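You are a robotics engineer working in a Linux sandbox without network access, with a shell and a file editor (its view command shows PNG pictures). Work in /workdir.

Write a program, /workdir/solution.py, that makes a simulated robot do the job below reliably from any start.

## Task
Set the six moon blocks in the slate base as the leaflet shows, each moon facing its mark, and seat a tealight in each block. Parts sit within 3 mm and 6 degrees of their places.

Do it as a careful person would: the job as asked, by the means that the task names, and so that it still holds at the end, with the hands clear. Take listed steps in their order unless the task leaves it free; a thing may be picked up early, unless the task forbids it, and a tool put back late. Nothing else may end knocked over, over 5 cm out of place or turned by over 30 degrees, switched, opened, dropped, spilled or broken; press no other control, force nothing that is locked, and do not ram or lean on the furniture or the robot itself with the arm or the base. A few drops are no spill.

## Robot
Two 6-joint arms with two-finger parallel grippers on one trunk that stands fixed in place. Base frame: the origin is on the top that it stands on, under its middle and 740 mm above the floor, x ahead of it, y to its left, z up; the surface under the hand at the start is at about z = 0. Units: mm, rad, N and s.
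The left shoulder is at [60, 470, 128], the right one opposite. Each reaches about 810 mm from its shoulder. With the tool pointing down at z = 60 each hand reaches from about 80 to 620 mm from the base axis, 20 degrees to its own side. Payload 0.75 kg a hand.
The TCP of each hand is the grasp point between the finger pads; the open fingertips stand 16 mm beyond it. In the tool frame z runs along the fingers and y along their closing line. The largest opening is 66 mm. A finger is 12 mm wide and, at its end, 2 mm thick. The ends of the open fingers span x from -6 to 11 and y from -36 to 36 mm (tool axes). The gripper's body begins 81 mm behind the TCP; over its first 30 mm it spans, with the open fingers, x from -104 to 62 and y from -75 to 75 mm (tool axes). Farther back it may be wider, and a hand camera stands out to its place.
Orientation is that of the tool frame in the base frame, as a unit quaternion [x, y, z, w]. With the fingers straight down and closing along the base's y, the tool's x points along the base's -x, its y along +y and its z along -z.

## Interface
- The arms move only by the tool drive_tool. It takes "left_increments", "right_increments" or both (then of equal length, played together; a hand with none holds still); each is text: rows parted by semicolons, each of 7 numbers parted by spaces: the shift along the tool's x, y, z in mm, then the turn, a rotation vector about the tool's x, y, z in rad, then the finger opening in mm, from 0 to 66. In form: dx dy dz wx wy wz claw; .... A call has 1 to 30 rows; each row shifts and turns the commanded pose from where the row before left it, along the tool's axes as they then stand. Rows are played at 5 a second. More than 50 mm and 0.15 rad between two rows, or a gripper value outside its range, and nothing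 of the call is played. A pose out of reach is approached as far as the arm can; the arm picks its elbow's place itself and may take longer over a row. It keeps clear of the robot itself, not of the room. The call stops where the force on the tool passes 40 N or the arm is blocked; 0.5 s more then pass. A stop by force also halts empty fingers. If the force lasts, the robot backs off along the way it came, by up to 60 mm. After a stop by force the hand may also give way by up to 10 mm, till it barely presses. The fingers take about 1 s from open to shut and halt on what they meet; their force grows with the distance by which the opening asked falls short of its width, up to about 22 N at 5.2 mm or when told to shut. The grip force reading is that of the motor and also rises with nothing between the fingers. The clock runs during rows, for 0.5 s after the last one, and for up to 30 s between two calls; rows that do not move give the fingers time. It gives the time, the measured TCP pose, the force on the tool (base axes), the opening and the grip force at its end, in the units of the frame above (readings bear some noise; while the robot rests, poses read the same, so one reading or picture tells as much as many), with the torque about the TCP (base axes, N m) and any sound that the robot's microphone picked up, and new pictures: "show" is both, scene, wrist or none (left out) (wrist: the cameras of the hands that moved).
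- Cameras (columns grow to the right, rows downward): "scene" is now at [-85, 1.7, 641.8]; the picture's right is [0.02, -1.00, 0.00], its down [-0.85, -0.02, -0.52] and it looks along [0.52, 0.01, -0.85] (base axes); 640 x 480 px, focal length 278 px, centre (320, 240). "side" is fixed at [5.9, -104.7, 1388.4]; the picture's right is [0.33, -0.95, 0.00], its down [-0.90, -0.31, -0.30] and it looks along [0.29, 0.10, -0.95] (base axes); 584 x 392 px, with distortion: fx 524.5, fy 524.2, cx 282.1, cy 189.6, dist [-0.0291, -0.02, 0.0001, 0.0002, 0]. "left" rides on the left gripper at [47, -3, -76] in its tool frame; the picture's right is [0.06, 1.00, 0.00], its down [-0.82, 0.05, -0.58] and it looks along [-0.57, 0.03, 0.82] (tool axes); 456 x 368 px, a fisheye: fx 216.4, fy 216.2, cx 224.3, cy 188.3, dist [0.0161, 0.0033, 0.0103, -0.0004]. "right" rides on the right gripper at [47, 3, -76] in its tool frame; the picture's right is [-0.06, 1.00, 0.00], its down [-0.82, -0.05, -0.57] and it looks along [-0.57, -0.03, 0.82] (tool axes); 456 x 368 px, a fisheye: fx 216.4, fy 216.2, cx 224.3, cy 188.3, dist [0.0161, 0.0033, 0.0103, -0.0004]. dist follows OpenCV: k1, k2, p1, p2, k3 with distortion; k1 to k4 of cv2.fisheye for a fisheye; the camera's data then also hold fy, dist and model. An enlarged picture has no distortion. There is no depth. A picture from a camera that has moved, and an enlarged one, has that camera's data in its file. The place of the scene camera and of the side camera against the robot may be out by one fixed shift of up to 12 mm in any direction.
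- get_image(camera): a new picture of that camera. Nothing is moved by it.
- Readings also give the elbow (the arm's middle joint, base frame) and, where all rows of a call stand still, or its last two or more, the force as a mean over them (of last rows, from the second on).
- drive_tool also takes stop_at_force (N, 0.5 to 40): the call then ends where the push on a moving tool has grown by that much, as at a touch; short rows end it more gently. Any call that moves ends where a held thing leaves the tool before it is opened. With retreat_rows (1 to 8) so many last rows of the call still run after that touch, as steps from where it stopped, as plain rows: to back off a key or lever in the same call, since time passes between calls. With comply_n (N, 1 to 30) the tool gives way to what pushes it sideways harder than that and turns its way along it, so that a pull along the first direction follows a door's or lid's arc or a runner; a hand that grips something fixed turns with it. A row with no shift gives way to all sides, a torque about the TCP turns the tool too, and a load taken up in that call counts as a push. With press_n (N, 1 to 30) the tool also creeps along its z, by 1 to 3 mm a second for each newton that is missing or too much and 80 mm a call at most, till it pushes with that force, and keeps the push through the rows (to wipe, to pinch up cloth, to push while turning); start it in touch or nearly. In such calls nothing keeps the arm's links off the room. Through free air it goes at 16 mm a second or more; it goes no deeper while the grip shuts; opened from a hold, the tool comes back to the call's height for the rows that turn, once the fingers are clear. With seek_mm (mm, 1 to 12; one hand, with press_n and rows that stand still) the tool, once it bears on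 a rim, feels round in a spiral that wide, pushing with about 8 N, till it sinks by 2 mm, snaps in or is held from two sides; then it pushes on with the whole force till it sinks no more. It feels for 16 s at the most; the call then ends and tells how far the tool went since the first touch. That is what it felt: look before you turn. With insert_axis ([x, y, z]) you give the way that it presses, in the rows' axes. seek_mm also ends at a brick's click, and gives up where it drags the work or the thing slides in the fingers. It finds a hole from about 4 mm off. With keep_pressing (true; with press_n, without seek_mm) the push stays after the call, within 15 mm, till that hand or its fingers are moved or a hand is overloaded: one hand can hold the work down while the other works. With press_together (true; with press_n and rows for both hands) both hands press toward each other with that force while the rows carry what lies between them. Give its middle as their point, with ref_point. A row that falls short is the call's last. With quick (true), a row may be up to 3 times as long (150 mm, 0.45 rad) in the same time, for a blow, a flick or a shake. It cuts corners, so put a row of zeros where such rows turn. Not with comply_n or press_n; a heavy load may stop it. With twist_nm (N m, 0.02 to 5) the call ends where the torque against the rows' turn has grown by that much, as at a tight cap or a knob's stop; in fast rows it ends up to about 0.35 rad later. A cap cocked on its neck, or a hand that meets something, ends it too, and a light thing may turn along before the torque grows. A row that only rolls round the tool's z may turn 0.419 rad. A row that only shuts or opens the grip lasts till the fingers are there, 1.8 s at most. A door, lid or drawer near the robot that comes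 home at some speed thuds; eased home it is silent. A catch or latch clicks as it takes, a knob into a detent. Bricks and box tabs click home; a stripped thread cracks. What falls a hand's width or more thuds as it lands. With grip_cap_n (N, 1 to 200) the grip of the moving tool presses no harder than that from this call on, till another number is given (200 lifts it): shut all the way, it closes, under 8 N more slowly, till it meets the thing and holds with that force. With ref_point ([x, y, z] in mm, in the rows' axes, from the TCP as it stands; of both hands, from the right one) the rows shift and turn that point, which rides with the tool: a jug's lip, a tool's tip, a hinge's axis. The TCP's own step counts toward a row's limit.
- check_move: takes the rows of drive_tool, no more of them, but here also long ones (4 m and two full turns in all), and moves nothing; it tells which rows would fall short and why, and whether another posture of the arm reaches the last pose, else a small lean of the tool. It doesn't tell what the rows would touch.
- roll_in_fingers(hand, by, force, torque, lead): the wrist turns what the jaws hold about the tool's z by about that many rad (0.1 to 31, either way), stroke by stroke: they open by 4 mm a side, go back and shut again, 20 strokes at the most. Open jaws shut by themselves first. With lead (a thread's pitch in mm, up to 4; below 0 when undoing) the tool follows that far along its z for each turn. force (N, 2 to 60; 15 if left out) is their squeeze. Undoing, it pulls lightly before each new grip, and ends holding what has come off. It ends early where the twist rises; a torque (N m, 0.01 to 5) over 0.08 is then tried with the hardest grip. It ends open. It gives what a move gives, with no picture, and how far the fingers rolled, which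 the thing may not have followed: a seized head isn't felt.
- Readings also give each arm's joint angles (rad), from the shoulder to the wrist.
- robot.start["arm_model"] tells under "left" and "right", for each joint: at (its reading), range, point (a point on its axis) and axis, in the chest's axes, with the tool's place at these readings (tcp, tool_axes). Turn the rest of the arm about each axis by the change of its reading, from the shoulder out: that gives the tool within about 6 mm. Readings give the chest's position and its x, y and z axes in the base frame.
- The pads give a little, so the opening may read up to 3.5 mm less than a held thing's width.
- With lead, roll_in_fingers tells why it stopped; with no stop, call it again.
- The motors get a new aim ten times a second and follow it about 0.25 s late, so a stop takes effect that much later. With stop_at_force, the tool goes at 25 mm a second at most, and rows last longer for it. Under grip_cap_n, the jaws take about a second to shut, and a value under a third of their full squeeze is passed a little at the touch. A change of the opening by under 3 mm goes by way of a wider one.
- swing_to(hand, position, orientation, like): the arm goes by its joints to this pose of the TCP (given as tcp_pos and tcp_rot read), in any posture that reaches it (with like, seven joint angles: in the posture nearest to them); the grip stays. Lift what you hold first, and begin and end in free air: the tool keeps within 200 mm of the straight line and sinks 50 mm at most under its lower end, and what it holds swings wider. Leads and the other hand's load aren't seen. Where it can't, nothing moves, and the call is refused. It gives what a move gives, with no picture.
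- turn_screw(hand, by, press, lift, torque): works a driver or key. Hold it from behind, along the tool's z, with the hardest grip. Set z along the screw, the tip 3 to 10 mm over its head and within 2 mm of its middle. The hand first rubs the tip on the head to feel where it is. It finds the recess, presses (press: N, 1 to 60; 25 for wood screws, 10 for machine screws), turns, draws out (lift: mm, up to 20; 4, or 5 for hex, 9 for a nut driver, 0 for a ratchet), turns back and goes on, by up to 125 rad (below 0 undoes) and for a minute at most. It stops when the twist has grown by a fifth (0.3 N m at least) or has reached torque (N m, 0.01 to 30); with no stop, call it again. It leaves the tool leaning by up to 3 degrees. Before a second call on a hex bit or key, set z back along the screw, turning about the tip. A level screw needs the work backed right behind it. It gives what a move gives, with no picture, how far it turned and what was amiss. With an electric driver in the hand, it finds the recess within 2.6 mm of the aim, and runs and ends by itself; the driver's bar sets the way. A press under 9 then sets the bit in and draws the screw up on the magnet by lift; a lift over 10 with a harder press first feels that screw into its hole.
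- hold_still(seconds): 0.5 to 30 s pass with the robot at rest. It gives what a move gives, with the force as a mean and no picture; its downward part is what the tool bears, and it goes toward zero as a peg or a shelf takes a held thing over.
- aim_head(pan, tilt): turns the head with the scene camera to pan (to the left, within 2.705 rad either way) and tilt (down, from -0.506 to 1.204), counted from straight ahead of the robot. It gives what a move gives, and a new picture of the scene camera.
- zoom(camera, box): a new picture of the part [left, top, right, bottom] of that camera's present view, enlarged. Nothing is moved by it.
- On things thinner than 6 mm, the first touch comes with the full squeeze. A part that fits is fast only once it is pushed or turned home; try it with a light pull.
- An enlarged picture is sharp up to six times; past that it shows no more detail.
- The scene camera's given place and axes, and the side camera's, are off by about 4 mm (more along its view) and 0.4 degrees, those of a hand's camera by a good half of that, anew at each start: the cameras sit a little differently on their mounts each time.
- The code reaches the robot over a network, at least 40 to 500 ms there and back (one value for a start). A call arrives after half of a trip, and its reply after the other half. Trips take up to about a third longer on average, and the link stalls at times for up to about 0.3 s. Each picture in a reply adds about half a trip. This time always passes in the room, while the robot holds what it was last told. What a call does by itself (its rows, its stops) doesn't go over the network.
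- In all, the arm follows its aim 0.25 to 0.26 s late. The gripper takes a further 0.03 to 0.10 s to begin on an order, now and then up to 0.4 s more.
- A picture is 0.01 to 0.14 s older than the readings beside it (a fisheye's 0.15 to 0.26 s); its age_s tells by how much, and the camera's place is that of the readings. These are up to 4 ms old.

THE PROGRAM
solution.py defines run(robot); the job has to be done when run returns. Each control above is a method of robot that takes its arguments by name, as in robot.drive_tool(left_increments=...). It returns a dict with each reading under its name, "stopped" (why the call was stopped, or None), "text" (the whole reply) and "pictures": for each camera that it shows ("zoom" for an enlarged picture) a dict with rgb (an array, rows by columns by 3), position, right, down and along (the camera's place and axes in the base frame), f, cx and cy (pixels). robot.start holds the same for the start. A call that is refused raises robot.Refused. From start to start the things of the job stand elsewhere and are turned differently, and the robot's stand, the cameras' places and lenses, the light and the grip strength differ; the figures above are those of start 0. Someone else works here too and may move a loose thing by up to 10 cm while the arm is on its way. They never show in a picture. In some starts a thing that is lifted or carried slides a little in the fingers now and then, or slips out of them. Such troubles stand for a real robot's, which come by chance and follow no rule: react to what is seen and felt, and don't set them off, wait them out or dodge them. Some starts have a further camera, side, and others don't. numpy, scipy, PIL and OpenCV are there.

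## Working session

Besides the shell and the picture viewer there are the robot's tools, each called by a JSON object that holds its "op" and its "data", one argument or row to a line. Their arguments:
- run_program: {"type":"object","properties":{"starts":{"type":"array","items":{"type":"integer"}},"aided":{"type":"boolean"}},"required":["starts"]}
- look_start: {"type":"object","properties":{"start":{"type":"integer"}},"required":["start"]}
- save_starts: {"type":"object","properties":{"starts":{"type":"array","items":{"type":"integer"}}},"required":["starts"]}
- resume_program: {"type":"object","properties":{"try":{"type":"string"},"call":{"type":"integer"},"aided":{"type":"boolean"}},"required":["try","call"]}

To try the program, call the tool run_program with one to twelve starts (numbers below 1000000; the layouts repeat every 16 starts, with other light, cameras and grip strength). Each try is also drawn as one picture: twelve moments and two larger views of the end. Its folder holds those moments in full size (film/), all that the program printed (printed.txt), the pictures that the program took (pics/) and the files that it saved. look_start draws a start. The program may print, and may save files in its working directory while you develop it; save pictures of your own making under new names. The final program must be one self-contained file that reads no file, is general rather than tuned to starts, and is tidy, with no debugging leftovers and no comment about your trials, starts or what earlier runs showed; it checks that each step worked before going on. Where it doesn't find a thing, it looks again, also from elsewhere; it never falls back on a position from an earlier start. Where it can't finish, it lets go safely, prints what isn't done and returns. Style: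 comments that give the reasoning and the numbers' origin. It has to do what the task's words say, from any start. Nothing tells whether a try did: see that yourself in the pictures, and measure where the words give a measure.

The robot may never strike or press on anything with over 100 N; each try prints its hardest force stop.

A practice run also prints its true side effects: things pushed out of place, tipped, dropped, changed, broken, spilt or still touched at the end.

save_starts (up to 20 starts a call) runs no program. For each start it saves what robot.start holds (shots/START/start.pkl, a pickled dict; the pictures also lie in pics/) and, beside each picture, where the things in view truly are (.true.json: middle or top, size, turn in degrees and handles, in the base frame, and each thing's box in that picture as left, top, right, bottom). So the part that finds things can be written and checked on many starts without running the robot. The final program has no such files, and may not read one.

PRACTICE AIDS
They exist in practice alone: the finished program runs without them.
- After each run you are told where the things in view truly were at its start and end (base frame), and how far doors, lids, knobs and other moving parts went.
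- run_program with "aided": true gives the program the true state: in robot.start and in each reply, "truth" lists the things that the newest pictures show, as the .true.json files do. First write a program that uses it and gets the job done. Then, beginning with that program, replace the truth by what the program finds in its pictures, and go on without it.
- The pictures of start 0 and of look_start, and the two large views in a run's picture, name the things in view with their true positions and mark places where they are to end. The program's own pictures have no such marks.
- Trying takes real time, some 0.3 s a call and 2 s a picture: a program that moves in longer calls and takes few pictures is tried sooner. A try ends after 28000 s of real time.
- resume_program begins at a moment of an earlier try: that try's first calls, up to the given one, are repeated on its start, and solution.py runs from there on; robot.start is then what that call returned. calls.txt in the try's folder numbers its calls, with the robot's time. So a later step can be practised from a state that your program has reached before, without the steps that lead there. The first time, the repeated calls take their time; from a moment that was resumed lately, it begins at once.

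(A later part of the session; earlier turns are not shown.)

```bash
cd /workdir; cat src/p3_table.py
```

```text
# ---------------------------------------------------------------- the map of the table

class Thing:
    def __init__(self, shape, T):
        self.shape, self.T = shape, T
        self.moon = np.zeros(4)             # for a block: the evidence for each side

    @property
    def middle(self):
        return apply(self.T, self.shape.middle)

    @property
    def top(self):
        return apply(self.T, self.shape.corners)[:, 2].max()

    @property
    def upright(self):
        return lean_of(self.T) < np.radians(8)

    def moon_side(self):
        """The side with the moon: seen to have it, or the only one not seen to be plain."""
        order = np.argsort(-self.moon)
        first, second = self.moon[order[:2]]
        return int(order[0]) if first - second > 0.45 and (first > 0.45 or second < -0.45) else None


def seat(base, pocket):
    return base.T @ shift(*POCKETS[pocket], BASE.height - POCKET_DEPTH)


def recess(block):
    return block.T @ shift(z=block.shape.height - RECESS_DEPTH)


class Table:
    """What stands where. The map's frame is the scene camera's, levelled on the table."""

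    def __init__(self, robot, shoulders):
        self.robot, self.shoulders = robot, shoulders
        self.rng = np.random.default_rng(0)
        self.correction, self.mat = np.eye(4), None
        self.things = []
        # The robot's own parts, as the scene camera shows them: the pole, its foot, the arms' feet.
        self.fixtures = [(Box(50, 50, 700), np.eye(4)), (Box(100, 100, 40), np.eye(4))] + [
            (Box(*size), shift(*shoulder[:2])) for shoulder in shoulders for size in ((140, 140, 190), (210, 210, 25))]

    def first(self, shape):
        return next((thing for thing in self.things if thing.shape is shape), None)

    @property
    def tealights(self):
        return [thing for thing in self.things if thing.shape is TEALIGHT]

    def members(self, *without):
        return [(thing.shape, thing.T) for thing in self.things if thing not in without]

    def missing(self):
        return [shape for shape in [LEAFLET, BASE] + BLOCKS if not self.first(shape)] + (
            [TEALIGHT] * (6 - len(self.tealights)))

    def within_reach(self, points):
        """Where a loose thing can lie: in an arm's reach, off the arms' feet and the pole."""
        away = np.min([norm(points[:, :2] - shoulder[:2]) for shoulder in self.shoulders], 0)
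        return ((away > 125) & (away < 730) & (np.abs(points[:, 1]) < 590) & (points[:, 0] > -130)
                & (norm(points[:, :2]) > 55))

    def clearance(self, poses, points, *without):
        """For each pose, the least distance of these points from the things, the robot and the table."""
        points = apply(poses, points).astype(np.float32)
        # The table is known to a millimetre and fingers must work near it, so it counts for less.
        room = 3 * points[..., 2].min(-1)
        low, high = points.min(-2), points.max(-2)
        for shape, T in self.members(*without) + self.fixtures:
            corners = apply(T, shape.corners)
            near = (low < corners.max(0) + 40).all(-1) & (high > corners.min(0) - 40).all(-1)
            room[near] = np.minimum(room[near], shape.distance(apply(inv(T), points[near].reshape(-1, 3))).reshape(
                -1, points.shape[-2]).min(-1))
        return np.minimum(room, 40)

    def free_spots(self, thing):
        """Places before the robot where a thing could be set down, with room for the open fingers."""
        spots = grid(range(100, 500, 35), range(-350, 351, 35), [20])
        room = np.min([shape.distance(apply(inv(T), spots)) for shape, T in self.members(thing) + self.fixtures], 0)
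        order = np.argsort(np.abs(spots[:, 1]) + 5 * np.maximum(85 - room, 0))
        return spots[order[room[order] > 55][:60], :2]

    # ---- scene camera

    def camera(self, view):
        return self.correction @ view.given

    def overview(self):
        self.whole = View(self.robot.get_image(camera="scene")["pictures"]["scene"], self.mat)
        self.mat = self.whole.mat
        return self.whole

    def closeup(self, points):
        """An enlarged picture that holds these points; past six times it would not be sharper."""
        at = self.whole.pixels(apply(inv(self.camera(self.whole)), points))
        size = self.whole.size
        half = size / 2 * np.clip(((np.ptp(at, axis=0) + 16) / size).max(), 1 / 6, 1)
        middle = np.clip((at.min(0) + at.max(0)) / 2, half, size - half)
        box = [int(round(value)) for value in np.r_[middle - half, middle + half]]
        return View(self.robot.zoom(camera="scene", box=box)["pictures"]["zoom"], self.mat)

    def read_moons(self, view, camera, extra=()):
        scene = [(shape, inv(camera) @ T) for shape, T in self.members() + list(extra)]
        for k, thing in enumerate(self.things):
            if thing.shape in BLOCKS:
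                thing.moon = np.clip(thing.moon + moon_evidence(view, scene, k), -3, 3)

    def refit(self, thing, view, camera, extra=(), loose=0.0):
        """Fits a thing's place on the level where it stands; gives its pose and the support.

        `loose` lets height and lean give by so many mm, for a camera that is not yet levelled.
        """
        others = self.members(thing) + list(extra)

        def place(x):
            return slid(thing.T, x[:3]) @ twist([0, 0, x[3], x[4], x[5], 0])

        reach = int(np.clip(4 * view.f / norm(thing.middle - camera[:3, 3]), 3, 9))
        fit = Fit(lambda x: [(view, camera, [(thing.shape, place(x))] + others, [0])],
                  [5, 5, 0.1, loose + 1e-3, loose / 700 + 1e-6, loose / 700 + 1e-6], (reach, reach, 3, 2))
        return place(fit.x), fit.support(0)

    def unexplained(self, view, camera, colour, level, extra):
        """Patches of a colour that no known thing accounts for, as pixels, the largest first."""
        mask = (view.colours[..., colour] > 0.5).astype(np.uint8)
        for shape, T in self.members() + list(extra):
            corners = apply(inv(camera) @ T, shape.corners)
            if (corners[:, 2] > 5).all() and not (shape is BASE and colour == WOOD) and not (
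                    shape in BLOCKS and colour == BRIGHT):
                hull = cv2.convexHull(np.rint(view.pixels(corners)).astype(np.int32))
                cv2.fillConvexPoly(mask, hull, 0)
                cv2.polylines(mask, [hull], True, 0, 3)
        outside = ~self.within_reach(view.onto_plane(camera, np.c_[columns, rows], level))
        mask[rows[outside], columns[outside]] = 0
        count, labels = cv2.connectedComponents(cv2.morphologyEx(mask, cv2.MORPH_OPEN, np.ones((3, 3), np.uint8)))
        return sorted((np.argwhere(labels == k)[:, ::-1] for k in range(1, count)), key=len, reverse=True)

    def stances(self, shape, patch):
        """The ways in which a shape may rest near this patch, the usual one first."""
        levels = [0.0]
        base = self.first(BASE)
        if base and BASE.distance(apply(inv(base.T), patch)).min() < 30:
            levels += [BASE.height - POCKET_DEPTH, BASE.height]
        return [shift(z=z) for z in levels]

    def identify(self, view, camera, patch, shapes, extra, loose):
        """Looks for one of these shapes at a patch of table points; gives a Thing or None."""
        tries = []
        for shape in shapes:
            large = shape is BASE
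            for rest in self.stances(shape, patch)[:1 if large else None]:
                count = 20000 if large else 3000
                pixels = view.pixels(apply(inv(camera), patch[self.rng.integers(len(patch), size=count)]))
                spots = view.onto_plane(camera, pixels, apply(rest, shape.middle)[2])
                spots += self.rng.normal(0, 8, spots.shape)
                # A block's outline repeats each quarter turn, the base's nearly each half turn.
                yaws = np.arctan2(*(spots[:, :2] - camera[:2, 3]).T[::-1]) + self.rng.uniform(0, np.pi / 2, count)
                if large:
                    yaws = self.rng.uniform(-np.pi, 0, count)
                T, mark = search(view, camera, shape, rest, spots, yaws, self.rng)
                tries += [(mark, shape, T)] + [(mark, shape, T @ turn(2, np.pi))] * (shape is BASE)
        best, found = 0.7, None
        for _, shape, T in sorted(tries, key=lambda entry: -entry[0])[:4]:
            thing = Thing(shape, T)
            fitted, support = self.refit(thing, view, camera, extra, loose)
            thing.T = slid(T, [*(fitted - T)[:2, 3], wrapped(yaw_of(fitted @ inv(T)))])
            eye = inv(thing.T) @ camera[:, 3]
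            if (support or 0) > best and view.fill(inv(camera) @ thing.T, shape.skin(eye[:3]), shape.colour) > 0.5:
                best, found = support, thing
        return found

    def discover(self, view, camera, enlarge, extra=(), loose=0.0):
        """Adds the missing things that a picture shows. Gives the pictures they were found in."""
        pictures = []
        for group, area in (([BASE], 8000), (BLOCKS, 500), ([TEALIGHT], 250)):
            level, refused = min(group[0].height / 2, 30), []
            while shapes := [shape for shape in group if shape in self.missing()]:
                patches = [view.onto_plane(camera, pixels, level)
                           for pixels in self.unexplained(view, camera, group[0].colour, level, extra)]
                patches = [patch for patch in patches
                           if len(patch) * (norm(patch.mean(0) - camera[:3, 3]) / view.f) ** 2 > area
                           and all(norm(patch.mean(0) - old) > 15 for old in refused)]
                if not patches or len(refused) > 5:
                    break
                close = self.closeup(patches[0]) if enlarge else view
                eye = self.camera(close) if enlarge else camera
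                thing = self.identify(close, eye, patches[0], shapes, extra, loose)
                if thing:
                    self.things.append(thing)
                    pictures.append((close, thing))
                else:
                    refused.append(patches[0].mean(0))
        return pictures

    def find_leaflet(self, view):
        """The leaflet stands beyond the work and faces the robot. The arms must keep off it."""
        guesses = self.rng.uniform([400, -450, -2.1], [900, 450, -1.05], (30000, 3))
        T, _ = search(view, self.camera(view), LEAFLET, np.eye(4), guesses, guesses[:, 2], self.rng)
        leaflet = Thing(LEAFLET, T)
        leaflet.T, support = self.refit(leaflet, view, self.camera(view))
        if (support or 0) > 0.5:
            self.things.append(leaflet)

    def level(self, pictures):
        """Corrects the scene camera's height and lean so that the things have their true sizes."""
        things, before = list(self.things), self.correction
        eye = shift(*self.camera(self.whole)[:3, 3])

        def correction(x):
            return eye @ twist([0, 0, x[0], x[1], x[2], 0]) @ inv(eye) @ before

        def scenes(x):
            members = [(thing.shape, slid(thing.T, v)) for thing, v in zip(things, x[3:].reshape(-1, 3))]
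            return [(view, correction(x) @ view.given, members, [things.index(thing)])
                    for view, thing in pictures]

        fit = Fit(scenes, [10, 0.01, 0.01] + [20, 20, 0.1] * len(things), (8, 6, 4, 3, 2, 2))
        self.correction = correction(fit.x)
        for thing, v in zip(things, fit.x[3:].reshape(-1, 3)):
            thing.T = slid(thing.T, v)

    def first_survey(self):
        # At this tilt the picture reaches from behind the pole to the leaflet's top.
        self.robot.aim_head(pan=0.0, tilt=1.0)
        view = self.overview()
        self.find_leaflet(view)
        pictures = self.discover(view, self.camera(view), True, loose=10.0)
        self.level(pictures)
        for close, _ in pictures:
            self.read_moons(close, self.camera(close))

    def survey(self, *doubtful):
        """Checks every thing against a new picture, and finds those that are elsewhere now."""
        view, close = self.overview(), {}
        camera = self.camera(view)
        for thing in [thing for thing in self.things if thing.shape is not LEAFLET]:
            T, support = self.refit(thing, view, camera)
            moved = norm(apply(T, thing.shape.corners) - apply(thing.T, thing.shape.corners)).max()
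            note("check", locals())
            if thing in doubtful or (support is not None and (support < 0.6 or moved > 3)):
                close[thing] = self.closeup(apply(thing.T, thing.shape.corners))
                T, support = self.refit(thing, close[thing], self.camera(close[thing]))
                note("closeup", locals())
                if support is not None and support > 0.65:
                    thing.T = T
                elif support is not None:
                    self.things.remove(thing)
        for picture in list(close.values()) + [picture for picture, _ in self.discover(view, camera, True)]:
            self.read_moons(picture, self.camera(picture))
```

```bash
cd /workdir; cat src/p4_arm.py src/p5_hand.py
```

```text
# ---------------------------------------------------------------- the arms
# Links and limits are those of robot.start["arm_model"]. Joints: waist, shoulder, elbow,
# forearm roll, wrist pitch, wrist roll. The left arm counts its waist and rolls the other way.
UPPER_ARM, FOREARM, WRIST_TO_TCP, ELBOW_BEND = 305.85, 300.0, 199.7, 0.196
# The limits leave 0.13 rad for the joints' errors, and keep elbow and wrist from stretching out.
LOWEST = np.array([-2.92, -1.68, 0.70, -2.92, 0.30, -2.92])
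HIGHEST = np.array([2.92, 1.09, 2.97, 2.92, 2.06, 2.92])
# How far an order has to lead each joint before it moves, as measured by small steps to and fro.
FRICTION = np.array([2.5, 10, 8, 3, 3.5, 3]) / 1000
FULL_OPENING = 66.0
DOWN = turn(1, np.pi)                       # the fingers straight down


def spaced(path, length=30.0, angle=0.13):
    """Poses along a fine path, a row apart; the first and last rows are shorter, to ease."""
    steps = untwist(inv(path[:-1]) @ path[1:])
    rows = np.r_[0, np.cumsum(np.maximum(norm(steps[:, :3]) / length, norm(steps[:, 3:]) / angle) + 1e-9)]
    count = int(np.ceil(rows[-1])) + 2
    pace = np.minimum(np.minimum(np.arange(count) + 1, count - np.arange(count)), 3)
    marks = np.cumsum(pace) / pace.sum() * rows[-1]
    k = np.clip(np.searchsorted(rows, marks) - 1, 0, len(steps) - 1)
    return path[k] @ twist(steps[k] * ((marks - rows[k]) / np.diff(rows)[k])[:, None])


class Arm:
    """Moves one arm by true poses: those in the map, as against those that its motors read."""

    def __init__(self, robot, hand):
        self.robot, self.hand = robot, hand
        self.shoulder = np.add(robot.start["chest position"], robot.start["arm_model"][hand]["point"][1])
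        self.mirror = np.array([-1, 1, 1, -1, 1, -1]) if hand == "left" else np.ones(6)
        self.read(robot.start)
        # The last posture ordered, the way each joint last moved, and the order's lead apart from friction.
        self.order, self.sense, self.sag = self.motors, np.zeros(6), np.zeros(6)
        self.opening = FULL_OPENING
        self.lessons, self.weights, self.trim = [], np.zeros(9), np.zeros(6)

    # ---- kinematics

    def elbow_frame(self, q):
        return (shift(*self.shoulder) @ turn(2, q[..., 0]) @ turn(1, q[..., 1] + ELBOW_BEND)
                @ shift(z=UPPER_ARM) @ turn(1, q[..., 2] - ELBOW_BEND))

    def tool(self, q):
        return (self.elbow_frame(q) @ shift(z=FOREARM) @ turn(2, q[..., 3]) @ turn(1, q[..., 4])
                @ turn(2, q[..., 5]) @ shift(z=WRIST_TO_TCP))

    def joints(self, T):
        """The posture with the elbow up. Out of reach it has the elbow straight."""
        wrist = T[..., :3, 3] - WRIST_TO_TCP * T[..., :3, 2] - self.shoulder
        bend = np.arccos(np.clip((norm(wrist) ** 2 - UPPER_ARM ** 2 - FOREARM ** 2) / (2 * UPPER_ARM * FOREARM), -1, 1))
        lean = (np.arctan2(norm(wrist[..., :2]), wrist[..., 2])
                - np.arctan2(FOREARM * np.sin(bend), UPPER_ARM + FOREARM * np.cos(bend)))
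        q = np.stack([np.arctan2(wrist[..., 1], wrist[..., 0]), lean - ELBOW_BEND, bend + ELBOW_BEND], -1)
        R = inv(self.elbow_frame(q)) @ T
        return np.concatenate([q, np.stack([np.arctan2(R[..., 1, 2], R[..., 0, 2]), lean_of(R),
                                            np.arctan2(R[..., 2, 1], -R[..., 2, 0])], -1)], -1)

    def strain(self, T):
        """A cost for holding the tool so: it grows as the arm stretches, and is endless past a limit."""
        q = self.joints(T)
        return np.where(((q > LOWEST) & (q < HIGHEST)).all(-1), (np.maximum(1.2 - q[..., 2], 0) / 0.3) ** 2, np.inf)

    # ---- the error of the readings

    def causes(self, q):
        """What the joints' own offsets, and a shift of the map, would each add to the joints.

        Their sizes are the usual ones: 3 degrees for a joint, 8 mm for the scene camera.
        """
        T = self.tool(q)
        return np.stack([q * 0 + offset for offset in 0.05 * np.eye(6)]
                        + [self.joints(shift(*step) @ T) - self.joints(T) for step in 8 * np.eye(3)], -1)

    def error(self, q):
        """True joints less read ones. What the last look left unexplained holds near its posture."""
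        near = np.exp(-(norm(q - self.lessons[-1][0]) / 0.8) ** 2) if self.lessons else 0 * q[..., 0]
        return self.causes(q) @ self.weights + near[..., None] * self.trim

    def learn(self, T):
        """Takes in that the tool is truly at T now."""
        q = self.joints(T)
        self.lessons.append((q, q - self.motors))
        postures, errors = map(np.array, zip(*self.lessons))
        # Play and bending leave about 0.008 rad a joint unexplained.
        causes = self.causes(postures).reshape(-1, 9) / 0.008
        self.weights = np.linalg.solve(causes.T @ causes + np.eye(9), causes.T @ errors.ravel() / 0.008)
        self.trim = errors[-1] - self.causes(q) @ self.weights

    @property
    def T(self):
        q = self.motors
        for _ in range(3):
            q = self.motors + self.error(q)
        return self.tool(q)

    # ---- driving

    def read(self, reply):
        # The joints give the finer orientation, the TCP's reading the finer position.
        T = self.tool(np.delete(reply[self.hand + "_joint angles"], 2) * self.mirror)
        self.motors = self.joints(pose(T[:3, :3], reply[self.hand + "_tcp_pos"]))
        self.width = reply[self.hand + "_width"]

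    def play(self, orders):
        """Sends these postures as rows."""
        for part in np.array_split(orders, (len(orders) + 29) // 30):
            aims = self.tool(np.vstack([self.order, part]))
            rows = "; ".join(" ".join(f"{value:.5f}" for value in [*step, self.opening])
                             for step in untwist(inv(aims[:-1]) @ aims[1:]))
            reply = self.robot.drive_tool(**{self.hand + "_increments": rows})
            self.read(reply)
            self.order = part[-1]
            if reply["stopped"] or "as far as the arm can" in reply["text"]:
                self.order = self.motors
                raise Trouble(f"the {self.hand} arm fell short: {reply['stopped'] or 'out of reach'}")

    def follow(self, path, length=30.0, touching=False):
        """Drives along true poses in rows of this length, leading each joint against its friction."""
        q = self.joints(spaced(np.concatenate([[self.T], path]), length))
        orders, turning_point = [], self.motors
        for posture in q - self.error(q):
            ahead = posture - turning_point
            moves = (ahead * self.sense > 0) | (np.abs(ahead) > 0.0015)
            self.sense = np.where(moves, np.sign(ahead), self.sense)
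            turning_point = np.where(moves, posture, turning_point)
            orders.append(posture + self.sag + self.sense * FRICTION)
        # The soft joints take about a second to come to rest.
        self.play(np.array(orders + orders[-1:] * 2))
        if not touching:
            self.sag = self.order - self.motors - self.sense * FRICTION

    def swung(self, T, angle):
        """T as a turn of the waist would carry it."""
        return shift(*self.shoulder) @ turn(2, angle) @ shift(*-self.shoulder) @ T

    def set_fingers(self, opening):
        self.opening = opening
        self.play(np.array([self.order] * 4))


# ---------------------------------------------------------------- the hands
FINGERTIP = 16.0                            # beyond the TCP
MARGIN = 20.0                               # covers the arm's errors and its cutting of corners
HOVER = 60.0                                # a grip is begun and ended this far above its place


def hand_points(opening):
    """Points on the fingers, the camera, the gripper's body and the wrist, in the tool's frame."""
    finger = np.vstack([grid(xs, ys, [z]) for z, xs, ys in (
        (16, (-5, 5), (1,)), (6, (-8, 7), (1, 7)), (-4, (-12, 9), (2, 12)), (-14, (-15, 11), (3, 17)),
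        (-30, (-15, 18), (4, 32)), (-45, (-15, 20), (5, 45)), (-65, (-20, 20), (45,)))]) + [0, opening / 2, 0]
    return np.vstack([finger, finger * [1, -1, 1], grid([32, 62], [-20, 20], [-72]),
                      grid(np.linspace(-104, 62, 6), np.linspace(-75, 75, 5), [-81]),
                      grid([-104, -20, 62], [-75, 0, 75], [-130]), grid([-45, 45], [-45, 45], [-200, -245])])


def slipped(v):
    """A held part's shift and turn about the fingertips, where they pinch it."""
    return shift(z=FINGERTIP) @ twist(v) @ shift(z=-FINGERTIP)


class Hand(Arm):
    """An arm with its camera, and the part that it holds."""
    # This part of the fisheye's view holds the fingers and the table under them.
    PICTURE_BOX = [75, 20, 375, 290]

    def __init__(self, robot, hand, table):
        super().__init__(robot, hand)
        self.table, self.mat = table, None
        self.held, self.grip = None, np.eye(4)          # the held part, and its pose in the tool's frame
        self.mount = inv(self.tool(self.motors)) @ View(robot.start["pictures"][hand], 1.0).given
        # Parked straight ahead of its shoulder, the arm hides little from the scene camera.
        self.parking = shift(*self.shoulder[:2] + [210, 0], 300) @ DOWN

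    # ---- getting about

    def route(self, goal):
        """A path that goes by the joints, so as to stay in reach, and just over what is in the way.

        To get round the pole or the leaflet, the arm first draws in toward its shoulder.
        """
        points, lifts = self.body(), np.arange(0.0, 200.0, 10.0)
        for pull in (0, 60, 120, 200):
            ends = np.array([self.T, self.T, goal, goal])
            out = ends[1:3, :2, 3] - self.shoulder[:2]
            ends[1:3, :2, 3] -= unit(out) * np.clip(norm(out) - 260, 0, pull)[:, None]
            legs = []
            for a, b in zip(ends, ends[1:]):
                count = int(norm(a[:3, 3] - b[:3, 3]) / 15 + np.abs(self.joints(a) - self.joints(b)).max() / 0.12) + 2
                legs.append(self.tool(np.linspace(self.joints(a), self.joints(b), count)))
                legs[-1][:, 2, 3] = np.linspace(a[2, 3], b[2, 3], count)
            path = np.concatenate(legs)
            room = self.table.clearance(shift(z=lifts)[:, None] @ path, points, self.held)
            enough = room >= np.minimum(MARGIN, room[-1] - 0.5)
            need = lifts[np.argmax(enough[::-1].cumprod(0)[::-1], 0)]
            way = np.r_[0, np.cumsum(norm(np.diff(path[:, :2, 3], axis=0)))]
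            lift = (need - np.maximum(np.abs(way - way[:, None]) - 15, 0)).max(1)
            path = shift(z=lift) @ path
            least = np.minimum(MARGIN, room[-1, [0, -1]].min() - 1)
            if room[-1].min() >= least and self.joints(path)[:, 2].min() > LOWEST[2] - 0.25:
                return np.concatenate([path, [goal]])
        raise Trouble(f"the {self.hand} hand has no free way")

    def travel(self, goal):
        self.follow(self.route(goal))

    def park(self):
        if norm(self.T[:3, 3] - self.parking[:3, 3]) > 40:
            self.travel(self.parking)

    # ---- looking

    def picture(self):
        view = View(self.robot.zoom(camera=self.hand, box=self.PICTURE_BOX)["pictures"]["zoom"], self.mat)
        self.mat = view.mat
        return view

    def fingers(self, T):
        return [(FingerShape(side, self.width), T) for side in (-1, 1)]

    def find_mount(self):
        """The camera sits some millimetres off its given place; the fingertips show by how much."""
        view, given, fingers = self.picture(), self.mount, self.fingers(np.eye(4))
        fit = Fit(lambda x: [(view, shift(*x) @ given, fingers, [0, 1])], [3, 3, 3], (20, 14, 9, 6, 4, 3, 2))
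        self.mount = shift(*fit.x) @ given
        return fit

    def roughly(self, view, members, wanted, moved, spread, count):
        """A random search for the twist x that best lays outlines, moved by moved(x), on the picture.

        The members' poses, and what `moved` gives, are in the tool's frame.
        """
        back, up = inv(self.mount), self.T[2, :3] @ self.mount[:3, :3]
        scene, edges = [(shape, back @ T) for shape, T in members], [np.zeros((0, 7))]
        for k in wanted:
            part, T = outline_in(view, scene, k, up), members[k][1]
            edges.append(np.c_[apply(T, part[:, :3]), part[:, 3:6] @ T[:3, :3].T, part[:, 6]])
        edges = np.vstack(edges)
        if len(edges) < 10:
            return np.zeros(6)
        edges = edges[::1 + len(edges) // 300]

        def score(guesses, blur):
            return view.match(back @ moved(guesses), edges, blur) - 0.004 * norm(guesses / spread) ** 2

        guesses = spread * self.table.rng.standard_normal((count, 6))
        return narrow(score, guesses, (5, 4, 3, 2, 2, 1.5), self.table.rng)[0]

    def look(self, target=None):
        """Finds the hand's true pose, how it holds its part, and the target's place."""
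        view, guess, table = self.picture(), self.T, self.table
        things = [thing for thing in table.things if thing is not self.held]
        count, practised = len(things), len(self.lessons) > 1

        def members(x):
            T = guess @ twist(x[:6])
            return ([(thing.shape, slid(thing.T, x[12:]) if thing is target else thing.T) for thing in things]
                    + ([(self.held.shape, T @ slipped(x[6:12]) @ self.grip)] if self.held else []) + self.fingers(T))

        # At first the hand may be 15 mm and 6 degrees off; later looks find it within a third of that.
        doubt = np.repeat([4, 0.02] if practised else [9, 0.05], 3)
        sliding = np.array([3, 1.5, 3, 0.03, 0.07, 0.03])
        if self.held and self.held.shape is TEALIGHT:
            sliding[3:] = 0.003
        x = np.zeros(15)
        nearby = [(shape, inv(guess) @ T) for shape, T in members(x)]
        wanted = [k for k in range(count) if things[k].shape is not LEAFLET]
        x[:6] = self.roughly(view, nearby, wanted, lambda x: inv(twist(x)), doubt, 2000 if practised else 10000)
        if self.held:
            x[6:12] = self.roughly(view, nearby, [count], slipped, sliding, 2000)
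            wanted.append(count)
        fit = Fit(lambda x: [(view, guess @ twist(x[:6]) @ self.mount, members(x), wanted)],
                  np.r_[doubt, sliding, 0.7, 0.7, 0.005], (6, 4, 3, 2, 2), x)
        note("look", locals())
        if sum(fit.found.values()) < 0.4 * sum(fit.seen.values()) or not fit.found:
            raise Trouble(f"the {self.hand} hand's picture doesn't match the map")
        if target and (fit.support(things.index(target)) or 0) < 0.4:
            raise Trouble(f"the {target.shape.name} is no longer where it was")
        if self.held and (fit.support(count) or 0) < 0.4:
            raise Trouble(f"the {self.held.shape.name} has slipped in the fingers")
        self.learn(guess @ twist(fit.x[:6]))
        if self.held:
            self.grip = slipped(fit.x[6:12]) @ self.grip
        if target:
            target.T = slid(target.T, fit.x[12:])
        table.read_moons(view, self.T @ self.mount, self.fingers(self.T))

    # ---- taking and setting down

    def body(self):
        """Points on the hand and on what it holds, in the tool's frame."""
        if not self.held:
            return hand_points(self.opening)
        return np.vstack([hand_points(self.width), apply(self.grip, self.held.shape.hull_points())])

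    def arrive(self, target, goal, height):
        """Goes to at least this height above goal(), well clear of everything, and looks."""
        heights = height + np.arange(0.0, 100.0, 5.0)
        room = self.table.clearance(shift(z=heights) @ goal(), self.body(), self.held)
        above = shift(z=heights[np.argmax(room >= min(MARGIN, room.max()))]) @ goal()
        self.follow(np.concatenate([self.route(self.swung(shift(z=20) @ above, -0.02)), [self.swung(above, -0.006)]]))
        self.look(target)

    def line_up(self, target, goal, height):
        """Comes down to this height above goal() and looks, till little is left to correct.

        A joint that turns round has play and friction to take up, which costs 1 to 3 mm. So the
        hand only sinks, and the waist stops about 1 mm short and always finishes the same way.
        """
        for _ in range(5):
            above = self.swung(shift(z=height) @ goal(), -0.002)
            start = shift(z=max(self.T[2, 3] - above[2, 3], 18)) @ self.swung(above, -0.012)
            self.follow([start, above], 10)
            self.look(target)
            off = np.abs(apply(self.T, self.feet()) - apply(self.swung(goal(), -0.002), self.feet()))[:, :2].max()
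            note("line_up", locals())
            if off < 1.6:
                return

    def feet(self):
        """What has to find its way in, in the tool's frame: the held part's foot, or the fingertips."""
        if not self.held:
            return grid([0], [-20, 20], [FINGERTIP])
        half = BLOCK_SIDE / 2 if self.held.shape in BLOCKS else 0
        return apply(self.grip, grid([-half, half], [-half, half], [0]))

    def sink(self, goal):
        """The last way down. The hand isn't turned any more, and the rest is corrected at once."""
        way = (apply(goal, self.feet()) - apply(self.T, self.feet())).mean(0)
        self.follow([shift(*way[:2], -3) @ self.T, shift(*way) @ self.T], 5, touching=True)

    def pick(self, thing, grasp):
        """Takes a thing; `grasp` is the tool's pose in the thing's frame."""
        def goal():
            return thing.T @ grasp

        depth = thing.top - apply(goal(), [0, 0, FINGERTIP])[2]
        self.opening = FULL_OPENING
        self.arrive(thing, goal, depth + 30)
        self.line_up(thing, goal, depth + 8)
        self.sink(goal())
        self.set_fingers(0.0)
        self.held, self.grip = thing, inv(self.T) @ thing.T
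        note("gripped", locals())
        self.grip[1, 3] -= apply(self.grip, thing.shape.middle)[1]         # the fingers centre it
        self.first_grip = self.grip
        if not -5 < self.width - thing.shape.width < 3:
            raise Trouble(f"the fingers didn't close on the {thing.shape.name}")

    def place(self, target, destination):
        """Sets the held part down; destination() is its pose there, in the target or on the table."""
        def goal():
            return destination() @ inv(self.grip)

        depth = RECESS_DEPTH if target else 0.0
        self.arrive(target, goal, depth + 25)
        for attempt in range(6):
            self.line_up(target, goal, depth + 8)
            self.sink(goal())
            self.look(target)
            height = (self.T @ self.grip - destination())[2, 3]
            note("entered", locals())
            if height < 4.0:
                break
        else:
            raise Trouble(f"the {self.held.shape.name} won't go in")
        if height > 1.5:
            self.follow([shift(z=-height) @ self.T], 5, touching=True)
        self.held.T = destination()
        self.let_go()

    def let_go(self):
        self.set_fingers(FULL_OPENING)
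        self.held = None
        self.follow([shift(z=45) @ self.T], 15)
```

```bash
cd /workdir; cat src/p6_plan.py src/p7_job.py; cat dev/build.py dev/x_full.py dev/notes.py
```

```text
# ---------------------------------------------------------------- planning
# Leaning the tool about its closing line keeps the pads flat on the part and adds to the reach.
TILTS = np.radians([0, 8, -8, 16, -16, 23, -23, 30, -30, 36, -36])
TURNS = turn(2, np.arange(24) * np.pi / 12)


def grasps(shape):
    """The tool's poses in a part's frame, from each side and at each lean, and their costs.

    A block is held 24 mm under its top, near its centre of mass. A tealight is held by its top
    8 mm, so the fingertips stay 2 mm above the block when it is seated.
    """
    quarter, tilt = grid(range(4), TILTS).T
    depth = 24.0 + 0 * tilt if shape in BLOCKS else 9.0 - 3 * np.abs(np.sin(tilt))
    poses = shift(z=shape.height - depth) @ turn(2, quarter * np.pi / 2) @ DOWN @ turn(1, tilt) @ shift(z=-FINGERTIP)
    return poses, (tilt / np.radians(25)) ** 2


def crowding(table, poses, opening, thing):
    """A cost for having the hand at these poses: it grows as other things come near."""
    room = table.clearance(poses, hand_points(opening), thing)
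    return np.where(room > 3, (np.maximum(16 - room, 0) / 7) ** 2, np.inf)


class Planner:
    """Finds the cheapest way to bring one thing to a pose, at once or by way of a free spot."""

    def __init__(self, table, hands, thing):
        self.table, self.hands, self.thing = table, hands, thing
        self.grasps, self.leaning = grasps(thing.shape)

    def alike(self, T):
        """The poses that are as good as T: a tealight has no front."""
        return T @ TURNS[:6] if self.thing.shape is TEALIGHT else T[None]

    def costs(self, poses, checked=True):
        """The cost of a grip on the thing at each pose, by pose, hand and grasp."""
        tools = poses[:, None] @ self.grasps
        costs = np.stack([np.maximum(hand.strain(tools), hand.strain(shift(z=HOVER) @ tools))
                          for hand in self.hands], 1) + self.leaning / 2
        if checked:
            reached = np.isfinite(costs).any(1)
            crowded = np.zeros(reached.shape)
            crowded[reached] = crowding(self.table, tools[reached], FULL_OPENING, self.thing)
            costs += crowded[:, None]
        return costs

    def best_leg(self, starts, ends):
        """The cheapest way from one of the starts to one of the ends: cost, hand, grasp and end."""
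        costs = self.costs(starts)[:, None] + self.costs(ends)
        start, end, hand, grasp = np.unravel_index(np.argmin(costs), costs.shape)
        # The poses are given for the thing's own frame, whichever start stood in for it.
        change = inv(starts[0]) @ starts[start]
        return costs.min(), self.hands[hand], change @ self.grasps[grasp], ends[end] @ inv(change)

    def plan(self, destination):
        """Gives the hand, the grasp, the thing's next pose and whether that is the destination."""
        here, there = self.alike(self.thing.T), self.alike(destination)
        if self.thing.shape is TEALIGHT:
            there = destination @ TURNS
        cost, *direct = self.best_leg(here, there)
        best = (cost, *direct, True)
        # Setting a thing down on the way costs as much as a long stretch or a tight squeeze.
        detour = 6.0
        if cost > detour:
            spots = (shift(*self.table.free_spots(self.thing).T)[:, None] @ TURNS).reshape(-1, 4, 4)
            halfway = self.costs(spots, checked=False)
            rough = sum((halfway + self.costs(ends).min(0)).min((1, 2)) for ends in (here, there))
            rough += (norm(spots[:, :2, 3] - here[0, :2, 3]) + norm(spots[:, :2, 3] - there[0, :2, 3])) / 1000
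            for spot in spots[np.argsort(rough)[:20]]:
                first, *leg = self.best_leg(here, spot[None])
                total = first + self.best_leg(spot[None], there)[0] + detour
                if total < best[0] - 0.1:
                    best = (total, *leg, False)
        note("plan", locals())
        if not np.isfinite(best[0]):
            raise Trouble(f"no hand can take the {self.thing.shape.name} to its place")
        return best[1:]


def vantage(table, hands, point, distance, worth=lambda eyes: 0):
    """A hand, and a pose in which its camera looks at a point from a place of much worth."""
    yaw, tilt = grid(np.arange(24) * np.pi / 12, np.radians([-20, -10, 0, 10, 20, 30])).T
    options = []
    for hand in hands:
        cameras = shift(*point) @ turn(2, yaw) @ DOWN @ turn(1, tilt) @ pose(hand.mount[:3, :3]) @ shift(z=-distance)
        tools = cameras @ inv(hand.mount)
        costs = hand.strain(tools) + tilt ** 2 - worth(cameras[:, :3, 3]) + 0.1 * np.abs(hand.joints(tools)[:, 5])
        costs[table.clearance(tools, hand_points(FULL_OPENING)) < 35] = np.inf
        options.append((costs.min(), hand, tools[np.argmin(costs)]))
    cost, hand, T = min(options, key=lambda option: option[0])
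    return (hand, T) if np.isfinite(cost) else (None, None)


# ---------------------------------------------------------------- the job

def apart(thing, T):
    """How far a thing's corners are from where they would be at the pose T; a tealight may be turned."""
    points = thing.shape.corners if thing.shape in BLOCKS else [[0, 0, 0], [0, 0, thing.shape.height]]
    return norm(apply(thing.T, points) - apply(T, points)).max()


class Job:
    def __init__(self, robot):
        shoulders = [np.add(robot.start["chest position"], robot.start["arm_model"][hand]["point"][1])
                     for hand in ("left", "right")]
        self.table = Table(robot, shoulders)
        self.hands = [Hand(robot, hand, self.table) for hand in ("left", "right")]

    def prepare(self):
        """Maps the table. Then two looks at the base show each arm the errors of its readings."""
        self.clear_the_view()
        self.table.first_survey()
        base = self.table.first(BASE)
        for hand in self.hands:
            f = hand.find_mount()
            note("mount", dict(x=f.x))
            ends = sorted((seat(base, pocket)[:3, 3] for pocket in (0, 5)), key=lambda end: norm(end - hand.shoulder))
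            for point in ends[0], base.middle:
                hand.travel(vantage(self.table, [hand], point, 280)[1])
                hand.look()
            hand.park()

    def clear_the_view(self, *but):
        for hand in self.hands:
            if hand not in but:
                hand.park()

    # ---- what is done

    def block_is_set(self, pocket):
        base, block = self.table.first(BASE), self.table.first(BLOCKS[pocket])
        return bool(base and block and block.moon_side() is not None
                    and apart(block, seat(base, pocket) @ turn(2, -block.moon_side() * np.pi / 2)) < 3.5)

    def tealight_in(self, block):
        return next((tealight for tealight in self.table.tealights if apart(tealight, recess(block)) < 3.0), None)

    def undone(self):
        blocks = [self.table.first(shape) for shape in BLOCKS]
        return ([f"the {shape.name} is not set" for k, shape in enumerate(BLOCKS) if not self.block_is_set(k)]
                + [f"the {shape.name} has no tealight" for shape, block in zip(BLOCKS, blocks)
                   if not (block and self.tealight_in(block))])

    # ---- single steps

    def find_moon(self, block):
        """Looks with a hand's camera at the sides that have not been seen."""
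        for _ in range(3):
            unseen = np.array([(block.T @ turn(2, side * np.pi / 2))[:3, 1] * -1
                               for side in range(4) if block.moon[side] > -0.45])

            def worth(eyes):
                return 5 * np.clip(unit(eyes - block.middle) @ unseen.T - 0.2, 0, 0.3).sum(1) / 0.3

            hand, T = vantage(self.table, self.hands, block.middle, 220, worth)
            self.clear_the_view(hand)
            hand.travel(T)
            hand.look(block)
            note("peek", dict(moon=block.moon))
            if block.moon_side() is not None:
                return

    def move(self, thing, target, destination):
        hand, grasp, end, final = Planner(self.table, self.hands, thing).plan(destination)
        self.clear_the_view(hand)
        hand.pick(thing, grasp)
        relative = inv(target.T) @ end
        if final:
            hand.place(target, lambda: target.T @ relative)
        else:
            hand.place(None, lambda: end)
        hand.park()
        self.table.survey(thing)

    def step(self):
        table, base = self.table, self.table.first(BASE)
        for pocket, shape in enumerate(BLOCKS):
            if not self.block_is_set(pocket):
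                block = table.first(shape)
                if block.moon_side() is None:
                    return self.find_moon(block)
                return self.move(block, base, seat(base, pocket) @ turn(2, -block.moon_side() * np.pi / 2))
        blocks = [table.first(shape) for shape in BLOCKS]
        loose = [tealight for tealight in table.tealights if tealight not in map(self.tealight_in, blocks)]
        empty = [block for block in blocks if not self.tealight_in(block)]
        planners = [Planner(table, self.hands, tealight) for tealight in loose]
        takes = [planner.costs(planner.alike(planner.thing.T)).reshape(-1, 2, 4, len(TILTS)).min((0, 2)) for planner in planners]
        gives = [planners[0].costs(planners[0].alike(recess(block))).reshape(-1, 2, 4, len(TILTS)).min((0, 2)) for block in empty]
        costs = np.array([[min((take + give).min(), 8.0) for give in gives] for take in takes])
        k, j = min(zip(*linear_sum_assignment(costs)), key=lambda pair: pair[1])
        self.move(loose[k], empty[j], recess(empty[j]))

    def recover(self):
        for hand in self.hands:
            if hand.held and hand.width < 20:
                hand.held = None
            if hand.held:
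                raise RuntimeError("holding")
            hand.let_go() if hand.T[2, 3] < 200 else None
            hand.park()
        self.table.survey()

    def work(self):
        self.prepare()
        troubles = 0
        while self.undone() and troubles < 6:
            try:
                self.step()
            except Trouble as trouble:
                print(trouble)
                troubles += 1
                self.recover()
        self.clear_the_view()
        print("; ".join(self.undone()) or "All six blocks are set, each with its tealight.")


def run(robot):
    Job(robot).work()
import glob,sys
parts=sorted(glob.glob('/workdir/src/p*.py'))
src=''.join(open(p).read() for p in parts).rstrip()+'\n'
open('/workdir/dev/core.py','w').write(src)
if len(sys.argv)>1:
    if sys.argv[1]=='final': open('/workdir/solution.py','w').write(src)
    else: open('/workdir/solution.py','w').write(src+'\n\n'+open(sys.argv[1]).read())
print(len(src.splitlines()),'lines')
import sys, time, traceback; sys.path.insert(0,'/workdir/dev')
from rec import Rec, compare
import notes; notes.G=globals(); note=notes.note
run0=run
def run(robot):
    import builtins
    rb=Rec(robot); t0=time.time(); f=open('notes.txt','w'); p0=builtins.print
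    def p(*a,**k): p0(*a,**k,file=f,flush=True)
    def both(*a,**k): p0(*a,**k); p('###',*a,**k)
    notes.print=p; globals()['print']=both
    try: run0(rb)
    except Exception: both(traceback.format_exc()[-700:])
    finally: rb.save()
    both('real %.0f cpu %.0f'%(time.time()-t0,time.process_time()))
"""dev only: logging hooks"""
import numpy as np, cv2, time
np.set_printoptions(precision=2, suppress=True, linewidth=200)
G={}
cnt=[0]
def deg(x): return np.r_[x[:3],np.degrees(x[3:6])]
def draw(view, scenes, fit, n=0, sc=1):
    im=np.clip(view.rgb*view.mat,0,255).astype(np.uint8)[:,:,::-1].copy()
    im=cv2.resize(im,None,fx=sc,fy=sc,interpolation=cv2.INTER_CUBIC)
    _,cam,mem,_=scenes(fit.x)[n]
    for (m,k),(edges,at,right,w) in getattr(fit,'marks',{}).items():
        if m!=n: continue
        p=view.pixels(G['apply'](G['inv'](cam)@mem[k][1],edges[:,:3])); r=((p-at)*right).sum(1)
        for a,b,c in zip(p,r,w):
            cv2.circle(im,tuple(int(v) for v in np.rint((a+.5)*sc-.5)),1,(0,255,0) if abs(b)<1.2 and c>0 else (0,0,255),-1)
    return im
def clock(h): return getattr(h.robot,'last',{}).get('clock',0)
def note(kind,L):
    s=L.get('self'); inv,untwist=G['inv'],G['untwist']
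    if kind=='look':
        f=L['fit']; cnt[0]+=1; th=L['things']; t=L['target']
        print(f"  L{cnt[0]} t{clock(s)} {s.hand[0]} at {L['guess'][:3,3].round(0)} dT",deg(f.x[:6]),'sd',f.error[:3].round(1),'sup %d/%d'%(sum(f.found.values()),sum(f.seen.values())),
              ('tgt %.2f'%(f.support(th.index(t)) or -1), f.x[12:]*[1,1,57.3]) if t else '', ('held %.2f'%(f.support(L['count']) or -1),deg(f.x[6:12])) if s.held else '')
        if G.get('SAVE',True): cv2.imwrite('look%03d.jpg'%cnt[0],draw(L['view'],f.scenes,f))
    elif kind in('line_up','entered'):
        g=L['goal'](); T=s.T; P=s.grip if s.held else G['shift'](z=16)
        e=(T@P)[:3,3]-(g@P)[:3,3]; r=np.degrees(untwist(T@inv(g))[3:])
        print('    ',kind,'off %.2f'%L.get('off',L.get('height')),e,r,'sag',(s.sag*1000).round(0).tolist(),'F',s.robot.last[s.hand+'_contact_force'])
    elif kind=='gripped':
        print('    gripped w',s.width,'grip err',deg(untwist(inv(s.T)@L['thing'].T@L['grasp'])))
    elif kind=='plan':
        b=L['best']; print('plan',s.thing.shape.name,'direct %.1f'%L['cost'],'best %.1f'%b[0],b[1].hand,'final' if b[4] else 'via %s'%b[3][:2,3],'tilt %.0f'%(180-np.degrees(G['lean_of'](b[2]))))
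    elif kind in ('check','closeup'):
        sup=L['support']; th=L['thing']
        if kind=='closeup' or sup is None or sup<.75 or L['moved']>1.5: print('  ',kind,th.shape.name,th.middle.round(0),'sup',sup and round(sup,2),(L['T']-th.T)[:2,3],'%.1f'%np.degrees(G['yaw_of'](L['T']@inv(th.T))))
    else: print(kind,{k:v for k,v in L.items() if k!='self'})
```

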